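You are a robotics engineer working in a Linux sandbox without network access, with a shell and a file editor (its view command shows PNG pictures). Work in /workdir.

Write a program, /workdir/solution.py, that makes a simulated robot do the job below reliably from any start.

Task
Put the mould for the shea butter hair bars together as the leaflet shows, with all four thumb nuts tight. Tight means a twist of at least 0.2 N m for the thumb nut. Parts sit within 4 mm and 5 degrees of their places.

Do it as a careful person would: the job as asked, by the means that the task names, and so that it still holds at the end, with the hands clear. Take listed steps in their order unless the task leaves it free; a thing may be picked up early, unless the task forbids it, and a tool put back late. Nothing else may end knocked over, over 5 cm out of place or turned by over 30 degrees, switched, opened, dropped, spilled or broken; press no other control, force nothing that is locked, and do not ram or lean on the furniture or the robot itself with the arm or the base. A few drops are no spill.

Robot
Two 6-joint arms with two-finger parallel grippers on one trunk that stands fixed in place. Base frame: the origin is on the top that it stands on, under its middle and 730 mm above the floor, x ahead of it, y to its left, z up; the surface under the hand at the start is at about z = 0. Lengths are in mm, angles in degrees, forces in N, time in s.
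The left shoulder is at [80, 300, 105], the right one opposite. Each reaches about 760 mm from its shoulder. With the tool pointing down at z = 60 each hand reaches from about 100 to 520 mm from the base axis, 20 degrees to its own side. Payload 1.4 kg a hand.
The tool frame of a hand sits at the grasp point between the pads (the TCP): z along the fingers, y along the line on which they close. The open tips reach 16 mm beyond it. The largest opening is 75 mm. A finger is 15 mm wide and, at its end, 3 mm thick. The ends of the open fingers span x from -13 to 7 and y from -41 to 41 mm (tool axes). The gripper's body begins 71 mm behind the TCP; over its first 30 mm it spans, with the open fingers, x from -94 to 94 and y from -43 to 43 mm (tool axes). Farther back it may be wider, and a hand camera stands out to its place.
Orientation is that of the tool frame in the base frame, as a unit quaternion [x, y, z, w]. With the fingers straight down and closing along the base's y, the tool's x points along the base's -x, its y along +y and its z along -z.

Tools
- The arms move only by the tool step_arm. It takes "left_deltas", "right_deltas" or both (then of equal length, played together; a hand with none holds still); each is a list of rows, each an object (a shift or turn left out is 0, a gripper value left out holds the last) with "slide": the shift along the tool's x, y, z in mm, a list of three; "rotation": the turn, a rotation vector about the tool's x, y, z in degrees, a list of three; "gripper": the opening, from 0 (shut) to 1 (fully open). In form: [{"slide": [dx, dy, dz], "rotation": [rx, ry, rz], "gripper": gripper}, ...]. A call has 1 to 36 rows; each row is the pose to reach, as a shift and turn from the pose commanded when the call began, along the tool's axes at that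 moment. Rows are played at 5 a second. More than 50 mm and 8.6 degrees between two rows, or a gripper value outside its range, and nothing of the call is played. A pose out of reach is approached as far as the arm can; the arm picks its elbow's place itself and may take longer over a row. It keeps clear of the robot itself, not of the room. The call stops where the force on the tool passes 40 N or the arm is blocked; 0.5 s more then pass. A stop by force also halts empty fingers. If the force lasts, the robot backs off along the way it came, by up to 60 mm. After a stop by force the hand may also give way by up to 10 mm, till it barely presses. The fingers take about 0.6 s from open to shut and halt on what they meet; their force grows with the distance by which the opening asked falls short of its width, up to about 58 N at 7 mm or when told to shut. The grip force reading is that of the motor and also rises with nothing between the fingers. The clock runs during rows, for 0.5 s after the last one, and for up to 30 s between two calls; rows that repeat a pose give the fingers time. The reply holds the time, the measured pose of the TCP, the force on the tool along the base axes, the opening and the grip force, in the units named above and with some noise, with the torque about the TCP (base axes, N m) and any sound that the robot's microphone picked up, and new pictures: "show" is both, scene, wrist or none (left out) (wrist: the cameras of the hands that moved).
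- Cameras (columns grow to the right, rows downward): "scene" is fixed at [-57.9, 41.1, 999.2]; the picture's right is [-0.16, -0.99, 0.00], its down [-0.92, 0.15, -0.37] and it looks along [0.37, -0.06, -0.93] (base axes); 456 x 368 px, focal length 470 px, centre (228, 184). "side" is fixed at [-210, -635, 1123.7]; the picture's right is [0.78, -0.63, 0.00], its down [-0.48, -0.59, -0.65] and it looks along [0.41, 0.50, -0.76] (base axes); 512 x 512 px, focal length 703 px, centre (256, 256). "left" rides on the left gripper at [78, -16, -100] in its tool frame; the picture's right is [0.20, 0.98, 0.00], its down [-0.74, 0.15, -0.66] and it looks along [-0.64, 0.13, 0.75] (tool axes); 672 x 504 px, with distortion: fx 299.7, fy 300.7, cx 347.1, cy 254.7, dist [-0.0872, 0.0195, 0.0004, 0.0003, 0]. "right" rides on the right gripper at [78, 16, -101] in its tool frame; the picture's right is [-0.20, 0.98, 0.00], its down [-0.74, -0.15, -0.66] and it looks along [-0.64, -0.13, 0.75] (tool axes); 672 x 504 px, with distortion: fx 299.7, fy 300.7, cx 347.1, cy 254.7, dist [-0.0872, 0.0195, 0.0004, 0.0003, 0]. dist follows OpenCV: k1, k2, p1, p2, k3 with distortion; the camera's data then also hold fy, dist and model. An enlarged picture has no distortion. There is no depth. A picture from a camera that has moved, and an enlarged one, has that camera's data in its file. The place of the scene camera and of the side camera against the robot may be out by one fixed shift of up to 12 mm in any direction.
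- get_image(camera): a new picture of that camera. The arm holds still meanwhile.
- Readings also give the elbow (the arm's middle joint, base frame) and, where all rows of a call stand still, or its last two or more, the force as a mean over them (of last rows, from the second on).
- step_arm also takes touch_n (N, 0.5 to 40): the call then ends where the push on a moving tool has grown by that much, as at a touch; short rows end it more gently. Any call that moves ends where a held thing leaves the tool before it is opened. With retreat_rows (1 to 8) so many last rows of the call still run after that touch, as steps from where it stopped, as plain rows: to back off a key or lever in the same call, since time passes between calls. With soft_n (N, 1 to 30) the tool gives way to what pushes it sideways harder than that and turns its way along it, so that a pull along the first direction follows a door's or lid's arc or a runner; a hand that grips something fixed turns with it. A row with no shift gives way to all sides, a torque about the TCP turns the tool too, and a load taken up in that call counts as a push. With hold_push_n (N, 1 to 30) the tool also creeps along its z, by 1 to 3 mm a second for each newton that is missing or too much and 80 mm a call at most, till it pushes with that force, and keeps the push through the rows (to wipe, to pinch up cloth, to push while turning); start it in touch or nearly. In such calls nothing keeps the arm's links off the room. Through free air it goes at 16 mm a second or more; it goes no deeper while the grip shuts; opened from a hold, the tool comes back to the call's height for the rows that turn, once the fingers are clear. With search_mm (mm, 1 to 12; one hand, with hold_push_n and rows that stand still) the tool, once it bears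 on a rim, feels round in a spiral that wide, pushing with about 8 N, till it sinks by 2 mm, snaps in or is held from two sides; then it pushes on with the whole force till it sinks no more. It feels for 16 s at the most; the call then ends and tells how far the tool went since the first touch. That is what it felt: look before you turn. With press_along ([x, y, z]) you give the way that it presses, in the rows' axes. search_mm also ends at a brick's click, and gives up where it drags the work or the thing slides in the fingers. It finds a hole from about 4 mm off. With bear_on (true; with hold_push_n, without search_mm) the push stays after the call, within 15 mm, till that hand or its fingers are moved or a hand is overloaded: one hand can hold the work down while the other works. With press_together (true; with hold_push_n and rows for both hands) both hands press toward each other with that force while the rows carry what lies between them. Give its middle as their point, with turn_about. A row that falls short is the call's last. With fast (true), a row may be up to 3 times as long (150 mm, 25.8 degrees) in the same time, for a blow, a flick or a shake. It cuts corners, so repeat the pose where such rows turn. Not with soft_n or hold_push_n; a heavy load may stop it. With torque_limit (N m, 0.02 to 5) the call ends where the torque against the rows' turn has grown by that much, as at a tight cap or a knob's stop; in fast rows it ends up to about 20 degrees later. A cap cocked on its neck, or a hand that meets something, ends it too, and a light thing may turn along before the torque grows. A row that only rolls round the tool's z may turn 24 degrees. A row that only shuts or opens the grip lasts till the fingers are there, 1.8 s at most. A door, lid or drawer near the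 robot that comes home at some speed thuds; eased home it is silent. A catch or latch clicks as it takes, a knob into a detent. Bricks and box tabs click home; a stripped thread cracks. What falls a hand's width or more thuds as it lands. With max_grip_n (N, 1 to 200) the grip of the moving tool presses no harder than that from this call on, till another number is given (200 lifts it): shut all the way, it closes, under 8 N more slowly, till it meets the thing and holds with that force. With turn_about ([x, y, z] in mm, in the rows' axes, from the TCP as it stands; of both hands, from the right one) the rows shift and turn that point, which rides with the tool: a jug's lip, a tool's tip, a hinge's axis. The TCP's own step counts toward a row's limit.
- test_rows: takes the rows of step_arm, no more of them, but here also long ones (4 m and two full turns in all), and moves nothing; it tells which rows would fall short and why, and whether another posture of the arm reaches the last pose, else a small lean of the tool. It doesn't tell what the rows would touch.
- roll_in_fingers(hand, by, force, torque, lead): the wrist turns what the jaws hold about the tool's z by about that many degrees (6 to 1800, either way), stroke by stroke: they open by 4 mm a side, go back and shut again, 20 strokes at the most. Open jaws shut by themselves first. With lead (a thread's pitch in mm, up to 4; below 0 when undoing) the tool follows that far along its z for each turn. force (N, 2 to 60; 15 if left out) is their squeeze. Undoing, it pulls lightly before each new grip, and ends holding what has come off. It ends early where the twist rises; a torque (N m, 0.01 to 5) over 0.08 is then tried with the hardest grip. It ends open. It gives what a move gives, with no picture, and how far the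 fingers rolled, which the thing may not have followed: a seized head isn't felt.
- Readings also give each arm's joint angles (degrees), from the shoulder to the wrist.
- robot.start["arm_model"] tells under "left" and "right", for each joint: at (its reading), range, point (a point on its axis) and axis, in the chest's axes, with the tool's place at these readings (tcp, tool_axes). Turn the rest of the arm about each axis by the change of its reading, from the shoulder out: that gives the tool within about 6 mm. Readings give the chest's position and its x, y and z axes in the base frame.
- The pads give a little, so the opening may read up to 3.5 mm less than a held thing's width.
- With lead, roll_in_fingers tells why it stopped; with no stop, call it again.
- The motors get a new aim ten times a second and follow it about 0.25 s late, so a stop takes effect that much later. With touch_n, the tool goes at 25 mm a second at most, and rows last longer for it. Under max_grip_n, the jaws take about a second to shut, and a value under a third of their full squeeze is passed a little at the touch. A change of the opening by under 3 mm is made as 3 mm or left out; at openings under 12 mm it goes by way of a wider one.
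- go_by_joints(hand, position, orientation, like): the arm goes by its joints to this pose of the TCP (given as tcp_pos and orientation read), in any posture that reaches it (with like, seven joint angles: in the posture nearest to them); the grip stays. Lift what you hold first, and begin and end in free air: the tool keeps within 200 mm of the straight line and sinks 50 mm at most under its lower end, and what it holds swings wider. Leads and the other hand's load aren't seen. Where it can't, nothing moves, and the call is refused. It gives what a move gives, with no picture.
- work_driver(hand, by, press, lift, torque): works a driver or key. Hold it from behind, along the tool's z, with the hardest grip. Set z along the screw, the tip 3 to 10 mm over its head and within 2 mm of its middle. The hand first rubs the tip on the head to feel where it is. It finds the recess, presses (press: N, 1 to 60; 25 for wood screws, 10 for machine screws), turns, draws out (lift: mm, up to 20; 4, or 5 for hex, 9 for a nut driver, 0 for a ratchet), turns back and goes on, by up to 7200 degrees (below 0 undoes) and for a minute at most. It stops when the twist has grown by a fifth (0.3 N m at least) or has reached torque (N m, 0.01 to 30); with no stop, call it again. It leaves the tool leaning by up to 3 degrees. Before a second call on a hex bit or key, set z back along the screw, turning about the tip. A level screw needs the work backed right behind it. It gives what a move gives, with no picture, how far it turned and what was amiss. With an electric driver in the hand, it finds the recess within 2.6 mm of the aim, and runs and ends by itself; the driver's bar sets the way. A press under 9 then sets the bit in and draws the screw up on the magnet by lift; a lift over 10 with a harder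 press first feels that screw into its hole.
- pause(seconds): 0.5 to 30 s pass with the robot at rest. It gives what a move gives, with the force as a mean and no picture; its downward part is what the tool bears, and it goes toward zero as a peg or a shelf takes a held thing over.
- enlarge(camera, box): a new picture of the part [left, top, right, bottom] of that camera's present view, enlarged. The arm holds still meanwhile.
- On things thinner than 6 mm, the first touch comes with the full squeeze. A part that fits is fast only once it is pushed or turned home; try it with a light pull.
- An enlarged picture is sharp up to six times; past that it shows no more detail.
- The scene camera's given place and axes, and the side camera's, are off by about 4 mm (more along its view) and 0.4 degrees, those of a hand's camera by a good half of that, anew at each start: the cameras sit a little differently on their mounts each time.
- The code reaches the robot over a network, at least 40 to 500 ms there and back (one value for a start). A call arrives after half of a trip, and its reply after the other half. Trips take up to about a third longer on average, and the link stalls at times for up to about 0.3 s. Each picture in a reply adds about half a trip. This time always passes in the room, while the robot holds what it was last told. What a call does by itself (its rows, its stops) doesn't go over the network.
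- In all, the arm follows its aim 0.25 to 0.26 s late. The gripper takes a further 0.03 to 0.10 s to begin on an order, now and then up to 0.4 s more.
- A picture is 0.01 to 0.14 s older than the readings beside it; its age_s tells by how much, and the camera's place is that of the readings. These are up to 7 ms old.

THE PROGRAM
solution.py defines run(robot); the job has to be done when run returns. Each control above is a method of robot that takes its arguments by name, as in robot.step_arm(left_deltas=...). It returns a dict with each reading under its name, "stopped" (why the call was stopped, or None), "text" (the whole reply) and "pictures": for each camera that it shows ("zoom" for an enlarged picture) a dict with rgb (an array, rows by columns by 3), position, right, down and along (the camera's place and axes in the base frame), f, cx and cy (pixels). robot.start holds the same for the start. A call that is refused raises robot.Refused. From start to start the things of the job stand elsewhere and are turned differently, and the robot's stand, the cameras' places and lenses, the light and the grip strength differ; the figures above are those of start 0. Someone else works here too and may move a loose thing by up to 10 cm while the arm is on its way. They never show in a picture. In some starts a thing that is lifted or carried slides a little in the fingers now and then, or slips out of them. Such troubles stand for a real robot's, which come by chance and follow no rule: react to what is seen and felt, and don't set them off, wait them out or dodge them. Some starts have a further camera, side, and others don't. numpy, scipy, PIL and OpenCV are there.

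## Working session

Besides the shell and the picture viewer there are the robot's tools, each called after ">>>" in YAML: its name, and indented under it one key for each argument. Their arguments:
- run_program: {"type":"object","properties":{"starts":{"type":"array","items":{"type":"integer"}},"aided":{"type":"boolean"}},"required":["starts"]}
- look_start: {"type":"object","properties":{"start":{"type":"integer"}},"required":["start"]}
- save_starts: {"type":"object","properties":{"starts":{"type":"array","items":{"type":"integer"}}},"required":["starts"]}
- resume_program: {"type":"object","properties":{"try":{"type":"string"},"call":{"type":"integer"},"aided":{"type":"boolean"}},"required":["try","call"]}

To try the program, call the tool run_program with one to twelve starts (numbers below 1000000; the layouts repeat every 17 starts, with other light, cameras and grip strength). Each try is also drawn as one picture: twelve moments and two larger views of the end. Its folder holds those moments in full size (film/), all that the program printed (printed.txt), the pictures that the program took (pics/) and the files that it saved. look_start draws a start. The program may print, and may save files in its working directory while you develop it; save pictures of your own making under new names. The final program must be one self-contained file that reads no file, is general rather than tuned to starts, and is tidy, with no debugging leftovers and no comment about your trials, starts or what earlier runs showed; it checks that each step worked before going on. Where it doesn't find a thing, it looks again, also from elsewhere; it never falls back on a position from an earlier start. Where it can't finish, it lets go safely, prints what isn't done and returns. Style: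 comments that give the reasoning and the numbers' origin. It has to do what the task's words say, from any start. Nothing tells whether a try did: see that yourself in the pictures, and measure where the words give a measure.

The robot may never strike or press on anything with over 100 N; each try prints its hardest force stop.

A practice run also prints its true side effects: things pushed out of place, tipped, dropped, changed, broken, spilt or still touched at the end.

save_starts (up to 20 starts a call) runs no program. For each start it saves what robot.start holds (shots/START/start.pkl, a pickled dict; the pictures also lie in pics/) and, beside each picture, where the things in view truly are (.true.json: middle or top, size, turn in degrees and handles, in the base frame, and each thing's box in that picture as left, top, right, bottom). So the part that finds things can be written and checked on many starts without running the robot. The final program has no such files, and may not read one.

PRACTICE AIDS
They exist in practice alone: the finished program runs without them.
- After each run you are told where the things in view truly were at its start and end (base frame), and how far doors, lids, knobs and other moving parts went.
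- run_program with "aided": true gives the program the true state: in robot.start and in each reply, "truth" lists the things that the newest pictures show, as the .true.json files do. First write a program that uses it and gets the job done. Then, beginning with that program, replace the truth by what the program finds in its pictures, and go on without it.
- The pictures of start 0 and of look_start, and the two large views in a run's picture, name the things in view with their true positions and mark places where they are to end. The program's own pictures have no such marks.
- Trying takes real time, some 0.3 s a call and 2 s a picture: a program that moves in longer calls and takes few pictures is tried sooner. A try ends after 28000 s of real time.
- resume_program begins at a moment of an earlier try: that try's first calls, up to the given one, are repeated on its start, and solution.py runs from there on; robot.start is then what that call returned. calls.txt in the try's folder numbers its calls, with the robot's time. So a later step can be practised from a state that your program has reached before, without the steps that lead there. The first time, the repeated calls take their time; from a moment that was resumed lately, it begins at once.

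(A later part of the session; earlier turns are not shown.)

>>> run_program:
  starts: [0,1,2,3,4,5,6,7,9,11,13,14]
  aided: true

```text
start 0: the program ran to its end; ended at 524 s after 193 calls; force stops 0; side effects: none; picture: runs/019_start0/film.png
truly, at the start (base frame, mm): long mould wall middle [338.0, 268.0, 23.0], turned 92.0 degrees; mould end wall middle [361.0, -300.0, 28.0], turned -114.0 degrees; clamp bar middle [133.0, -36.0, 7.0], turned 103.0 degrees; long mould wall middle [398.0, 288.0, 23.0], turned 88.0 degrees; mould end wall middle [394.0, -314.0, 28.0], turned -114.0 degrees; clamp bar middle [192.0, 126.0, 7.0], turned -89.0 degrees; long divider middle [427.0, -329.0, 27.0], turned -114.0 degrees; cross divider middle [262.0, -256.0, 35.0], turned -114.0 degrees; cross divider middle [295.0, -271.0, 35.0], turned -114.0 degrees; cross divider middle [328.0, -285.0, 35.0], turned -114.0 degrees; thumb nut middle [92.0, 75.0, 8.0], turned -82.0 degrees; thumb nut middle [225.0, 357.0, 8.0], turned 3.0 degrees; thumb nut middle [450.0, 322.0, 8.0], turned -56.0 degrees; thumb nut middle [244.0, 305.0, 8.0], turned 145.0 degrees; slotted block middle [345.0, -293.0, 8.0], turned -24.0 degrees; small hair roller middle [385.0, -531.0, 31.0], turned -180.0 degrees
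truly, at the end (base frame, mm): long mould wall middle [355.0, -19.0, 37.0], turned -90.0 degrees; mould end wall middle [361.0, -300.0, 28.0], turned -114.0 degrees; clamp bar middle [133.0, -36.0, 7.0], turned 103.0 degrees; long mould wall middle [398.0, 288.0, 23.0], turned 88.0 degrees; mould end wall middle [394.0, -314.0, 28.0], turned -114.0 degrees; clamp bar middle [192.0, 126.0, 7.0], turned -89.0 degrees; long divider middle [427.0, 69.0, 22.0], turned 81.0 degrees; cross divider middle [247.0, 219.0, 30.0], turned -59.0 degrees; cross divider middle [295.0, -271.0, 35.0], turned -114.0 degrees; cross divider middle [328.0, -285.0, 35.0], turned -114.0 degrees; thumb nut middle [92.0, 75.0, 8.0], turned -82.0 degrees; thumb nut middle [225.0, 357.0, 8.0], turned 3.0 degrees; thumb nut middle [450.0, 322.0, 8.0], turned -56.0 degrees; thumb nut middle [244.0, 305.0, 8.0], turned 145.0 degrees; slotted block middle [345.0, -293.0, 8.0], turned -24.0 degrees; large hair roller middle [319.0, -531.0, 31.0], turned -180.0 degrees
the long divider has left the right hand
long away done 5 t213 []
the long wall has left the left hand
wall here done 3 t340 []
the cross divider has left the right hand
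cross away done 5 t520 []
calls 193 time 523.5 cpu 72

start 1: the program ran to its end; ended at 327 s after 115 calls; force stops 0; side effects: none; picture: runs/019_start1/film.png
truly, at the start (base frame, mm): long mould wall middle [503.0, 545.0, 23.0], turned 175.0 degrees; mould end wall middle [251.0, -97.0, 28.0], turned -99.0 degrees; clamp bar middle [132.0, 143.0, 7.0], turned 160.0 degrees; long mould wall middle [436.0, 286.0, 23.0], turned 97.0 degrees; mould end wall middle [287.0, -103.0, 28.0], turned -99.0 degrees; clamp bar middle [242.0, 380.0, 7.0], turned 37.0 degrees; long divider middle [322.0, -109.0, 27.0], turned -99.0 degrees; cross divider middle [144.0, -80.0, 35.0], turned -99.0 degrees; cross divider middle [180.0, -86.0, 35.0], turned -99.0 degrees; cross divider middle [216.0, -92.0, 35.0], turned -99.0 degrees; thumb nut middle [437.0, 481.0, 8.0], turned 97.0 degrees; thumb nut middle [141.0, 529.0, 8.0], turned -178.0 degrees; thumb nut middle [280.0, 618.0, 8.0], turned -147.0 degrees; thumb nut middle [176.0, 237.0, 8.0], turned 81.0 degrees; small hair roller middle [385.0, -331.0, 31.0], turned -180.0 degrees; large hair roller middle [319.0, -331.0, 31.0], turned -180.0 degrees
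truly, at the end (base frame, mm): long mould wall middle [503.0, 545.0, 23.0], turned 175.0 degrees; mould end wall middle [302.0, -102.0, 36.0], turned -99.0 degrees; clamp bar middle [254.0, 608.0, 14.0], turned -51.0 degrees; long mould wall middle [436.0, 286.0, 23.0], turned 97.0 degrees; mould end wall middle [285.0, -102.0, 28.0], turned -99.0 degrees; clamp bar middle [242.0, 380.0, 7.0], turned 37.0 degrees; long divider middle [324.0, -109.0, 27.0], turned -99.0 degrees; cross divider middle [145.0, -80.0, 35.0], turned -99.0 degrees; cross divider middle [180.0, -86.0, 35.0], turned -99.0 degrees; cross divider middle [216.0, -92.0, 35.0], turned -99.0 degrees; thumb nut middle [437.0, 481.0, 8.0], turned 97.0 degrees; thumb nut middle [166.0, 420.0, 8.0], turned -60.0 degrees; thumb nut middle [281.0, 618.0, 8.0], turned -148.0 degrees; thumb nut middle [176.0, 237.0, 8.0], turned 81.0 degrees; small hair roller middle [385.0, -331.0, 31.0], turned -180.0 degrees; large hair roller middle [319.0, -331.0, 31.0], turned -180.0 degrees
the end wall has left the left hand
end here NOT DONE 8 t114 ['no hand can bring the end to its place', 'no hand can bring the end to its place', 'no hand can bring the end to its place', 'no hand can bring the end to its place', 'no hand can bring the end to its place', 'no hand can bring the end to its place']
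the clamp bar has left the left hand
bar away NOT DONE 8 t210 ['no hand can bring the bar to its place', 'no hand can bring the bar to its place', 'no hand can bring the bar to its place', 'no hand can bring the bar to its place', 'no hand can bring the bar to its place', 'no hand can bring the bar to its place']
the thumb nut has left the left hand
nut away done 3 t324 []
calls 115 time 326.9 cpu 59

start 2: the program ran to its end; ended at 490 s after 172 calls; force stops 0; side effects: none; picture: runs/019_start2/film.png
truly, at the start (base frame, mm): long mould wall middle [446.0, 715.0, 23.0], turned 81.0 degrees; mould end wall middle [257.0, 99.0, 28.0], turned -92.0 degrees; clamp bar middle [192.0, 757.0, 7.0], turned 161.0 degrees; long mould wall middle [185.0, 592.0, 23.0], turned -1.0 degrees; mould end wall middle [293.0, 98.0, 28.0], turned -92.0 degrees; clamp bar middle [141.0, 522.0, 7.0], turned 165.0 degrees; long divider middle [329.0, 97.0, 27.0], turned -92.0 degrees; cross divider middle [149.0, 102.0, 35.0], turned -92.0 degrees; cross divider middle [185.0, 101.0, 35.0], turned -92.0 degrees; cross divider middle [221.0, 100.0, 35.0], turned -92.0 degrees; thumb nut middle [185.0, 391.0, 8.0], turned -126.0 degrees; thumb nut middle [16.0, 736.0, 8.0], turned -3.0 degrees; thumb nut middle [374.0, 693.0, 8.0], turned 116.0 degrees; thumb nut middle [296.0, 812.0, 8.0], turned -65.0 degrees; medium hair roller middle [385.0, -267.0, 31.0], turned -180.0 degrees; small hair roller middle [385.0, -335.0, 31.0], turned -180.0 degrees
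truly, at the end (base frame, mm): long mould wall middle [446.0, 715.0, 23.0], turned 81.0 degrees; mould end wall middle [408.0, 262.0, 23.0], turned -120.0 degrees; clamp bar middle [192.0, 757.0, 7.0], turned 161.0 degrees; long mould wall middle [185.0, 592.0, 23.0], turned -1.0 degrees; mould end wall middle [293.0, 98.0, 28.0], turned -92.0 degrees; clamp bar middle [139.0, 677.0, 7.0], turned 180.0 degrees; long divider middle [329.0, 97.0, 27.0], turned -92.0 degrees; cross divider middle [149.0, 102.0, 35.0], turned -92.0 degrees; cross divider middle [185.0, 101.0, 35.0], turned -92.0 degrees; cross divider middle [221.0, 100.0, 35.0], turned -92.0 degrees; thumb nut middle [172.0, -38.0, 8.0], turned -47.0 degrees; thumb nut middle [16.0, 736.0, 8.0], turned -3.0 degrees; thumb nut middle [374.0, 693.0, 8.0], turned 116.0 degrees; thumb nut middle [296.0, 812.0, 8.0], turned -65.0 degrees; medium hair roller middle [253.0, -131.0, 31.0], turned -180.0 degrees; slotted block middle [239.0, 99.0, 8.0], turned -2.0 degrees
the end wall has left the left hand
end away done 5 t251 []
the clamp bar has left the left hand
bar away done 3 t362 []
the thumb nut has left the left hand
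nut here done 3 t486 []
calls 172 time 489.4 cpu 61

start 3: the program ran to its end; ended at 469 s after 195 calls; force stops 0; side effects: none; picture: runs/019_start3/film.png
truly, at the start (base frame, mm): long mould wall middle [399.0, 153.0, 23.0], turned -95.0 degrees; mould end wall middle [260.0, -358.0, 28.0], turned -85.0 degrees; clamp bar middle [121.0, -146.0, 7.0], turned 167.0 degrees; long mould wall middle [469.0, 149.0, 23.0], turned -84.0 degrees; mould end wall middle [296.0, -355.0, 28.0], turned -85.0 degrees; clamp bar middle [157.0, 83.0, 7.0], turned 81.0 degrees; long divider middle [332.0, -351.0, 27.0], turned -85.0 degrees; cross divider middle [152.0, -368.0, 35.0], turned -85.0 degrees; cross divider middle [188.0, -365.0, 35.0], turned -85.0 degrees; cross divider middle [224.0, -361.0, 35.0], turned -85.0 degrees; thumb nut middle [420.0, -39.0, 8.0], turned -169.0 degrees; thumb nut middle [260.0, 183.0, 8.0], turned -11.0 degrees; thumb nut middle [324.0, 128.0, 8.0], turned -89.0 degrees; thumb nut middle [265.0, 88.0, 8.0], turned 133.0 degrees; leaflet middle [584.0, -223.0, 133.0], turned -86.0 degrees; slotted block middle [242.0, -360.0, 8.0], turned 5.0 degrees
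truly, at the end (base frame, mm): 
the end wall has left the right hand
end away done 5 t189 []
the clamp bar has left the right hand
bar away done 3 t290 []
the thumb nut has left the left hand
nut here done 6 t466 ['the hands have no room to meet']
calls 195 time 469.3 cpu 63

start 4: the program ran to its end; ended at 690 s after 233 calls; force stops 0; side effects: none; picture: runs/019_start4/film.png
truly, at the start (base frame, mm): long mould wall middle [362.0, 452.0, 23.0], turned 81.0 degrees; mould end wall middle [279.0, -114.0, 28.0], turned -67.0 degrees; clamp bar middle [539.0, 485.0, 7.0], turned 79.0 degrees; long mould wall middle [431.0, 143.0, 23.0], turned -76.0 degrees; mould end wall middle [312.0, -99.0, 28.0], turned -67.0 degrees; clamp bar middle [296.0, 420.0, 7.0], turned -89.0 degrees; long divider middle [345.0, -85.0, 27.0], turned -67.0 degrees; cross divider middle [179.0, -156.0, 35.0], turned -67.0 degrees; cross divider middle [213.0, -142.0, 35.0], turned -67.0 degrees; cross divider middle [246.0, -128.0, 35.0], turned -67.0 degrees; thumb nut middle [165.0, 441.0, 8.0], turned -130.0 degrees; thumb nut middle [67.0, 424.0, 8.0], turned -21.0 degrees; thumb nut middle [131.0, 184.0, 8.0], turned -83.0 degrees; thumb nut middle [26.0, 564.0, 8.0], turned -157.0 degrees; small hair roller middle [385.0, -331.0, 31.0], turned -180.0 degrees; large hair roller middle [319.0, -331.0, 31.0], turned -180.0 degrees
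truly, at the end (base frame, mm): long mould wall middle [355.0, 180.0, 37.0], turned -90.0 degrees; mould end wall middle [279.0, -114.0, 28.0], turned -67.0 degrees; clamp bar middle [539.0, 485.0, 7.0], turned 79.0 degrees; long mould wall middle [431.0, 143.0, 23.0], turned -76.0 degrees; mould end wall middle [312.0, -99.0, 28.0], turned -67.0 degrees; clamp bar middle [296.0, 420.0, 7.0], turned -89.0 degrees; long divider middle [345.0, -85.0, 27.0], turned -67.0 degrees; cross divider middle [179.0, -156.0, 35.0], turned -67.0 degrees; cross divider middle [213.0, -142.0, 35.0], turned -67.0 degrees; cross divider middle [224.0, 360.0, 30.0], turned 60.0 degrees; thumb nut middle [75.0, 947.0, -10.0], turned 8.0 degrees; thumb nut middle [67.0, 424.0, 8.0], turned -21.0 degrees; thumb nut middle [135.0, 480.0, 8.0], turned -61.0 degrees; thumb nut middle [26.0, 564.0, 8.0], turned -157.0 degrees; small hair roller middle [385.0, -331.0, 31.0], turned -180.0 degrees; large hair roller middle [319.0, -331.0, 31.0], turned -180.0 degrees
the long wall has left the left hand
wall away done 3 t171 []
the cross divider has left the left hand
cross here done 3 t311 []
the thumb nut has left the left hand
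nut away done 4 t685 ['what looked like the thumb nut from afar is not it']
calls 233 time 689.4 cpu 130

start 5: the program ran to its end; ended at 596 s after 212 calls; force stops 0; side effects: none; picture: runs/019_start5/film.png
truly, at the start (base frame, mm): long mould wall middle [316.0, 227.0, 23.0], turned -82.0 degrees; mould end wall middle [307.0, -281.0, 28.0], turned -66.0 degrees; clamp bar middle [156.0, 408.0, 7.0], turned -15.0 degrees; long mould wall middle [413.0, 242.0, 23.0], turned 99.0 degrees; mould end wall middle [340.0, -267.0, 28.0], turned -66.0 degrees; clamp bar middle [444.0, 48.0, 7.0], turned 72.0 degrees; long divider middle [373.0, -252.0, 27.0], turned -66.0 degrees; cross divider middle [208.0, -324.0, 35.0], turned -66.0 degrees; cross divider middle [241.0, -310.0, 35.0], turned -66.0 degrees; cross divider middle [274.0, -295.0, 35.0], turned -66.0 degrees; thumb nut middle [252.0, 223.0, 8.0], turned -149.0 degrees; thumb nut middle [400.0, 445.0, 8.0], turned 96.0 degrees; thumb nut middle [529.0, 265.0, 8.0], turned 145.0 degrees; thumb nut middle [123.0, 216.0, 8.0], turned -127.0 degrees; slotted block middle [290.0, -288.0, 8.0], turned 24.0 degrees; small hair roller middle [385.0, -531.0, 31.0], turned -180.0 degrees
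truly, at the end (base frame, mm): long mould wall middle [316.0, 227.0, 23.0], turned -82.0 degrees; mould end wall middle [144.0, 132.0, 23.0], turned -141.0 degrees; clamp bar middle [156.0, 408.0, 7.0], turned -15.0 degrees; long mould wall middle [413.0, 242.0, 23.0], turned 99.0 degrees; mould end wall middle [340.0, -267.0, 28.0], turned -66.0 degrees; clamp bar middle [142.0, -138.0, 7.0], turned -40.0 degrees; long divider middle [373.0, -252.0, 27.0], turned -66.0 degrees; cross divider middle [208.0, -324.0, 35.0], turned -66.0 degrees; cross divider middle [241.0, -310.0, 35.0], turned -66.0 degrees; cross divider middle [274.0, -295.0, 35.0], turned -66.0 degrees; thumb nut middle [280.0, 271.0, 11.0], turned 85.0 degrees; thumb nut middle [400.0, 445.0, 8.0], turned 96.0 degrees; thumb nut middle [238.0, 279.0, 8.0], turned 6.0 degrees; thumb nut middle [123.0, 216.0, 8.0], turned -127.0 degrees; slotted block middle [290.0, -288.0, 8.0], turned 24.0 degrees; large hair roller middle [319.0, -531.0, 31.0], turned -180.0 degrees
the end wall has left the right hand
end away done 5 t235 []
the clamp bar has left the left hand
bar away done 3 t335 []
the thumb nut has left the left hand
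nut here done 3 t592 []
calls 212 time 595.9 cpu 108

start 6: the program ran to its end; ended at 525 s after 192 calls; force stops 0; side effects: none; picture: runs/019_start6/film.png
truly, at the start (base frame, mm): long mould wall middle [401.0, 394.0, 23.0], turned 2.0 degrees; mould end wall middle [260.0, -315.0, 28.0], turned -82.0 degrees; clamp bar middle [384.0, 293.0, 7.0], turned 5.0 degrees; long mould wall middle [108.0, -11.0, 23.0], turned 82.0 degrees; mould end wall middle [296.0, -310.0, 28.0], turned -82.0 degrees; clamp bar middle [418.0, 175.0, 7.0], turned 97.0 degrees; long divider middle [331.0, -305.0, 27.0], turned -82.0 degrees; cross divider middle [153.0, -329.0, 35.0], turned -82.0 degrees; cross divider middle [189.0, -324.0, 35.0], turned -82.0 degrees; cross divider middle [224.0, -319.0, 35.0], turned -82.0 degrees; thumb nut middle [124.0, 200.0, 8.0], turned 157.0 degrees; thumb nut middle [314.0, 206.0, 8.0], turned -114.0 degrees; thumb nut middle [233.0, 156.0, 8.0], turned -163.0 degrees; thumb nut middle [232.0, 355.0, 8.0], turned 41.0 degrees; slotted block middle [242.0, -317.0, 8.0], turned 8.0 degrees; small hair roller middle [385.0, -531.0, 31.0], turned -180.0 degrees
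truly, at the end (base frame, mm): long mould wall middle [401.0, 394.0, 23.0], turned 2.0 degrees; mould end wall middle [224.0, 219.0, 23.0], turned 20.0 degrees; clamp bar middle [411.0, 265.0, 7.0], turned 34.0 degrees; long mould wall middle [108.0, -11.0, 23.0], turned 82.0 degrees; mould end wall middle [296.0, -310.0, 28.0], turned -82.0 degrees; clamp bar middle [421.0, 170.0, 7.0], turned 95.0 degrees; long divider middle [193.0, 370.0, 22.0], turned 60.0 degrees; cross divider middle [153.0, -329.0, 35.0], turned -82.0 degrees; cross divider middle [189.0, -324.0, 35.0], turned -82.0 degrees; cross divider middle [225.0, -319.0, 35.0], turned -82.0 degrees; thumb nut middle [224.0, 280.0, 8.0], turned 177.0 degrees; thumb nut middle [314.0, 206.0, 8.0], turned -114.0 degrees; thumb nut middle [233.0, 156.0, 8.0], turned -163.0 degrees; thumb nut middle [377.0, 285.0, 8.0], turned 98.0 degrees; slotted block middle [242.0, -317.0, 8.0], turned 8.0 degrees; large hair roller middle [319.0, -531.0, 31.0], turned -180.0 degrees
the thumb nut has left the left hand
nut here done 3 t171 []
the end wall has left the right hand
end away done 5 t360 []
the long divider has left the right hand
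long away done 5 t521 []
calls 192 time 524.8 cpu 71

start 7: the program ran to its end; ended at 513 s after 186 calls; force stops 0; side effects: none; picture: runs/019_start7/film.png
truly, at the start (base frame, mm): long mould wall middle [351.0, 190.0, 23.0], turned -96.0 degrees; mould end wall middle [341.0, -318.0, 28.0], turned -88.0 degrees; clamp bar middle [78.0, 128.0, 7.0], turned -121.0 degrees; long mould wall middle [401.0, 195.0, 23.0], turned 90.0 degrees; mould end wall middle [377.0, -316.0, 28.0], turned -88.0 degrees; clamp bar middle [190.0, 277.0, 7.0], turned -106.0 degrees; long divider middle [413.0, -315.0, 27.0], turned -88.0 degrees; cross divider middle [233.0, -322.0, 35.0], turned -88.0 degrees; cross divider middle [269.0, -320.0, 35.0], turned -88.0 degrees; cross divider middle [305.0, -319.0, 35.0], turned -88.0 degrees; thumb nut middle [502.0, 112.0, 8.0], turned 90.0 degrees; thumb nut middle [232.0, 118.0, 8.0], turned -175.0 degrees; thumb nut middle [144.0, -142.0, 8.0], turned 21.0 degrees; thumb nut middle [484.0, 197.0, 8.0], turned 144.0 degrees; slotted block middle [323.0, -318.0, 8.0], turned 2.0 degrees; leaflet middle [581.0, -137.0, 133.0], turned -87.0 degrees
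truly, at the end (base frame, mm): long mould wall middle [356.0, -70.0, 37.0], turned -90.0 degrees; mould end wall middle [341.0, -318.0, 28.0], turned -88.0 degrees; clamp bar middle [78.0, 128.0, 7.0], turned -121.0 degrees; long mould wall middle [427.0, 357.0, 10.0], turned 171.0 degrees; mould end wall middle [377.0, -316.0, 28.0], turned -88.0 degrees; clamp bar middle [190.0, 277.0, 7.0], turned -106.0 degrees; long divider middle [246.0, 263.0, 22.0], turned 79.0 degrees; cross divider middle [114.0, -436.0, 2.0], turned -138.0 degrees; cross divider middle [185.0, -191.0, 30.0], turned 80.0 degrees; cross divider middle [305.0, -319.0, 35.0], turned -88.0 degrees; thumb nut middle [502.0, 112.0, 8.0], turned 90.0 degrees; thumb nut middle [232.0, 118.0, 8.0], turned -175.0 degrees; thumb nut middle [144.0, -142.0, 8.0], turned 21.0 degrees; thumb nut middle [484.0, 197.0, 8.0], turned 144.0 degrees; mould base middle [301.0, -70.0, 40.0], turned -90.0 degrees; slotted block middle [323.0, -318.0, 8.0], turned 2.0 degrees
the long divider has left the right hand
long here done 5 t209 []
the long wall has left the left hand
wall away done 3 t380 []
the cross divider has left the right hand
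cross away done 3 t509 []
calls 186 time 513.2 cpu 84

start 9: the program ran to its end; ended at 425 s after 149 calls; force stops 0; side effects: none; picture: runs/019_start9/film.png
truly, at the start (base frame, mm): long mould wall middle [195.0, 760.0, 23.0], turned 6.0 degrees; mould end wall middle [346.0, 5.0, 28.0], turned -86.0 degrees; clamp bar middle [384.0, 483.0, 7.0], turned 79.0 degrees; long mould wall middle [157.0, 422.0, 23.0], turned -103.0 degrees; mould end wall middle [382.0, 8.0, 28.0], turned -86.0 degrees; clamp bar middle [459.0, 496.0, 7.0], turned 96.0 degrees; long divider middle [418.0, 10.0, 27.0], turned -86.0 degrees; cross divider middle [238.0, -3.0, 35.0], turned -86.0 degrees; cross divider middle [274.0, 0.0, 35.0], turned -86.0 degrees; cross divider middle [310.0, 3.0, 35.0], turned -86.0 degrees; thumb nut middle [243.0, 615.0, 8.0], turned 111.0 degrees; thumb nut middle [80.0, 508.0, 8.0], turned 164.0 degrees; thumb nut middle [143.0, 581.0, 8.0], turned -179.0 degrees; thumb nut middle [368.0, 599.0, 8.0], turned 108.0 degrees; large hair roller middle [385.0, -299.0, 31.0], turned 180.0 degrees; small hair roller middle [385.0, -231.0, 31.0], turned -180.0 degrees
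truly, at the end (base frame, mm): long mould wall middle [195.0, 760.0, 23.0], turned 6.0 degrees; mould end wall middle [148.0, 132.0, 23.0], turned -180.0 degrees; clamp bar middle [428.0, 473.0, 7.0], turned 94.0 degrees; long mould wall middle [157.0, 422.0, 23.0], turned -103.0 degrees; mould end wall middle [382.0, 8.0, 28.0], turned -86.0 degrees; clamp bar middle [462.0, 496.0, 7.0], turned 95.0 degrees; long divider middle [418.0, 10.0, 27.0], turned -86.0 degrees; cross divider middle [238.0, -3.0, 35.0], turned -86.0 degrees; cross divider middle [274.0, 0.0, 35.0], turned -86.0 degrees; cross divider middle [310.0, 3.0, 35.0], turned -86.0 degrees; thumb nut middle [243.0, 615.0, 8.0], turned 111.0 degrees; thumb nut middle [80.0, 508.0, 8.0], turned 164.0 degrees; thumb nut middle [151.0, 70.0, 8.0], turned 75.0 degrees; thumb nut middle [368.0, 599.0, 8.0], turned 108.0 degrees; slotted block middle [328.0, 4.0, 8.0], turned 4.0 degrees; mould base middle [301.0, 280.0, 40.0], turned -90.0 degrees
the end wall has left the left hand
end away done 5 t217 []
the clamp bar has left the left hand
bar here NOT DONE 8 t272 ['no hand can bring the bar to its place', 'no hand can bring the bar to its place', 'no hand can bring the bar to its place', 'no hand can bring the bar to its place', 'no hand can bring the bar to its place', 'no hand can bring the bar to its place']
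the thumb nut has left the left hand
nut away done 3 t421 []
calls 149 time 424.6 cpu 58

start 11: the program ran to its end; ended at 357 s after 133 calls; force stops 0; side effects: none; picture: runs/019_start11/film.png
truly, at the start (base frame, mm): long mould wall middle [364.0, 331.0, 23.0], turned -92.0 degrees; mould end wall middle [304.0, -274.0, 28.0], turned -103.0 degrees; clamp bar middle [241.0, 294.0, 7.0], turned -101.0 degrees; long mould wall middle [472.0, 340.0, 23.0], turned -107.0 degrees; mould end wall middle [339.0, -282.0, 28.0], turned -103.0 degrees; clamp bar middle [103.0, 86.0, 7.0], turned 121.0 degrees; long divider middle [374.0, -290.0, 27.0], turned -103.0 degrees; cross divider middle [199.0, -250.0, 35.0], turned -103.0 degrees; cross divider middle [234.0, -258.0, 35.0], turned -103.0 degrees; cross divider middle [269.0, -266.0, 35.0], turned -103.0 degrees; thumb nut middle [305.0, 351.0, 8.0], turned 25.0 degrees; thumb nut middle [206.0, 432.0, 8.0], turned 177.0 degrees; thumb nut middle [312.0, 428.0, 8.0], turned 158.0 degrees; thumb nut middle [130.0, 240.0, 8.0], turned 151.0 degrees; slotted block middle [287.0, -270.0, 8.0], turned -13.0 degrees; small hair roller middle [385.0, -481.0, 31.0], turned -180.0 degrees
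truly, at the end (base frame, mm): long mould wall middle [364.0, 331.0, 23.0], turned -92.0 degrees; mould end wall middle [160.0, 149.0, 23.0], turned -100.0 degrees; clamp bar middle [131.0, -120.0, 7.0], turned 41.0 degrees; long mould wall middle [472.0, 340.0, 23.0], turned -107.0 degrees; mould end wall middle [339.0, -282.0, 28.0], turned -103.0 degrees; clamp bar middle [103.0, 86.0, 7.0], turned 121.0 degrees; long divider middle [374.0, -290.0, 27.0], turned -103.0 degrees; cross divider middle [199.0, -250.0, 35.0], turned -103.0 degrees; cross divider middle [234.0, -258.0, 35.0], turned -103.0 degrees; cross divider middle [269.0, -266.0, 35.0], turned -103.0 degrees; thumb nut middle [290.0, 203.0, 13.0], turned -79.0 degrees; thumb nut middle [206.0, 432.0, 8.0], turned 177.0 degrees; thumb nut middle [312.0, 428.0, 8.0], turned 158.0 degrees; thumb nut middle [130.0, 240.0, 8.0], turned 151.0 degrees; slotted block middle [287.0, -270.0, 8.0], turned -13.0 degrees; small hair roller middle [385.0, -481.0, 31.0], turned -180.0 degrees
the end wall has left the right hand
end away done 3 t167 []
the clamp bar has left the left hand
bar away done 3 t290 []
the thumb nut has left the left hand
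nut here NOT DONE 8 t353 ['no hand can take the thumb nut as it lies', 'no hand can take the thumb nut as it lies', 'no hand can take the thumb nut as it lies', 'no hand can take the thumb nut as it lies', 'no hand can take the thumb nut as it lies', 'no hand can take the thumb nut as it lies']
calls 133 time 353.1 cpu 73

start 13: the program ran to its end; ended at 379 s after 127 calls; force stops 0; side effects: none; picture: runs/019_start13/film.png
truly, at the start (base frame, mm): long mould wall middle [324.0, 543.0, 23.0], turned -90.0 degrees; mould end wall middle [229.0, 37.0, 28.0], turned -82.0 degrees; clamp bar middle [113.0, 459.0, 7.0], turned 159.0 degrees; long mould wall middle [405.0, 548.0, 23.0], turned -95.0 degrees; mould end wall middle [264.0, 42.0, 28.0], turned -82.0 degrees; clamp bar middle [248.0, 486.0, 7.0], turned -65.0 degrees; long divider middle [300.0, 47.0, 27.0], turned -82.0 degrees; cross divider middle [122.0, 22.0, 35.0], turned -82.0 degrees; cross divider middle [157.0, 27.0, 35.0], turned -82.0 degrees; cross divider middle [193.0, 32.0, 35.0], turned -82.0 degrees; thumb nut middle [233.0, 603.0, 8.0], turned -58.0 degrees; thumb nut middle [307.0, 711.0, 8.0], turned 128.0 degrees; thumb nut middle [194.0, 383.0, 8.0], turned 146.0 degrees; thumb nut middle [136.0, 594.0, 8.0], turned -76.0 degrees; large hair roller middle [385.0, -299.0, 31.0], turned 180.0 degrees; small hair roller middle [385.0, -231.0, 31.0], turned -180.0 degrees
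truly, at the end (base frame, mm): long mould wall middle [324.0, 543.0, 23.0], turned -90.0 degrees; mould end wall middle [245.0, 29.0, 30.0], turned -82.0 degrees; clamp bar middle [111.0, 440.0, 7.0], turned 178.0 degrees; long mould wall middle [405.0, 548.0, 23.0], turned -95.0 degrees; mould end wall middle [267.0, 42.0, 28.0], turned -82.0 degrees; clamp bar middle [110.0, 481.0, 7.0], turned -11.0 degrees; long divider middle [300.0, 47.0, 27.0], turned -82.0 degrees; cross divider middle [122.0, 22.0, 35.0], turned -82.0 degrees; cross divider middle [157.0, 27.0, 35.0], turned -82.0 degrees; cross divider middle [193.0, 32.0, 35.0], turned -82.0 degrees; thumb nut middle [125.0, 671.0, 8.0], turned 102.0 degrees; thumb nut middle [307.0, 711.0, 8.0], turned 128.0 degrees; thumb nut middle [194.0, 383.0, 8.0], turned 146.0 degrees; thumb nut middle [64.0, 528.0, 8.0], turned 75.0 degrees; large hair roller middle [385.0, -299.0, 31.0], turned 180.0 degrees; medium hair roller middle [319.0, -299.0, 31.0], turned -180.0 degrees
the end wall has left the left hand
end here NOT DONE 8 t115 ['no hand can take the end wall as it lies', 'no hand can take the end wall as it lies', 'no hand can take the end wall as it lies', 'no hand can take the end wall as it lies', 'no hand can take the end wall as it lies', 'no hand can take the end wall as it lies']
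the clamp bar has left the left hand
bar away done 3 t239 []
the thumb nut has left the left hand
nut away done 3 t374 []
calls 127 time 378.6 cpu 58

start 14: the program ran to its end; ended at 306 s after 117 calls; force stops 0; side effects: bars side0 is still touched; picture: runs/019_start14/film.png
truly, at the start (base frame, mm): long mould wall middle [334.0, 337.0, 23.0], turned -88.0 degrees; mould end wall middle [342.0, -231.0, 28.0], turned -115.0 degrees; clamp bar middle [208.0, 278.0, 7.0], turned 60.0 degrees; long mould wall middle [394.0, 327.0, 23.0], turned 92.0 degrees; mould end wall middle [374.0, -246.0, 28.0], turned -115.0 degrees; clamp bar middle [214.0, 395.0, 7.0], turned -174.0 degrees; long divider middle [407.0, -261.0, 27.0], turned -115.0 degrees; cross divider middle [244.0, -185.0, 35.0], turned -115.0 degrees; cross divider middle [277.0, -200.0, 35.0], turned -115.0 degrees; cross divider middle [309.0, -215.0, 35.0], turned -115.0 degrees; thumb nut middle [413.0, 517.0, 8.0], turned 178.0 degrees; thumb nut middle [455.0, 200.0, 8.0], turned -2.0 degrees; thumb nut middle [142.0, 78.0, 8.0], turned 176.0 degrees; thumb nut middle [-18.0, 172.0, 8.0], turned 94.0 degrees; slotted block middle [326.0, -223.0, 8.0], turned -25.0 degrees; small hair roller middle [385.0, -431.0, 31.0], turned -180.0 degrees
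truly, at the end (base frame, mm): long mould wall middle [357.0, 342.0, 142.0], turned -88.0 degrees; mould end wall middle [342.0, -231.0, 28.0], turned -115.0 degrees; clamp bar middle [208.0, 278.0, 7.0], turned 60.0 degrees; long mould wall middle [394.0, 327.0, 23.0], turned 92.0 degrees; mould end wall middle [374.0, -246.0, 28.0], turned -115.0 degrees; clamp bar middle [214.0, 395.0, 7.0], turned -174.0 degrees; long divider middle [256.0, 471.0, 22.0], turned -161.0 degrees; cross divider middle [244.0, -185.0, 35.0], turned -115.0 degrees; cross divider middle [277.0, -200.0, 35.0], turned -115.0 degrees; cross divider middle [309.0, -215.0, 35.0], turned -115.0 degrees; thumb nut middle [413.0, 517.0, 8.0], turned 178.0 degrees; thumb nut middle [455.0, 200.0, 8.0], turned -2.0 degrees; thumb nut middle [142.0, 78.0, 8.0], turned 176.0 degrees; thumb nut middle [-18.0, 172.0, 8.0], turned 94.0 degrees; slotted block middle [325.0, -223.0, 8.0], turned -25.0 degrees; large hair roller middle [319.0, -431.0, 31.0], turned -180.0 degrees
the long divider has left the right hand
the long divider has left the right hand
long here done 8 t280 ['the right arm stopped: stopped in row 6 (right hand): the held thing left the tool; the commanded pose is now the measured one']
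^^^^^^^^^^^^^^
  File "solution.py", line 2572, in topple
    j.bring(arm,[spots[np.argmin(costs)]],20)
                       ~~~~~~~~~^^^^^^^
    return _wrapfunc(a, 'argmin', axis=axis, out=out, **kwds)
    return bound(*args, **kwds)
ValueError: attempt to get argmin of an empty sequence

calls 117 time 306.2 cpu 59
```

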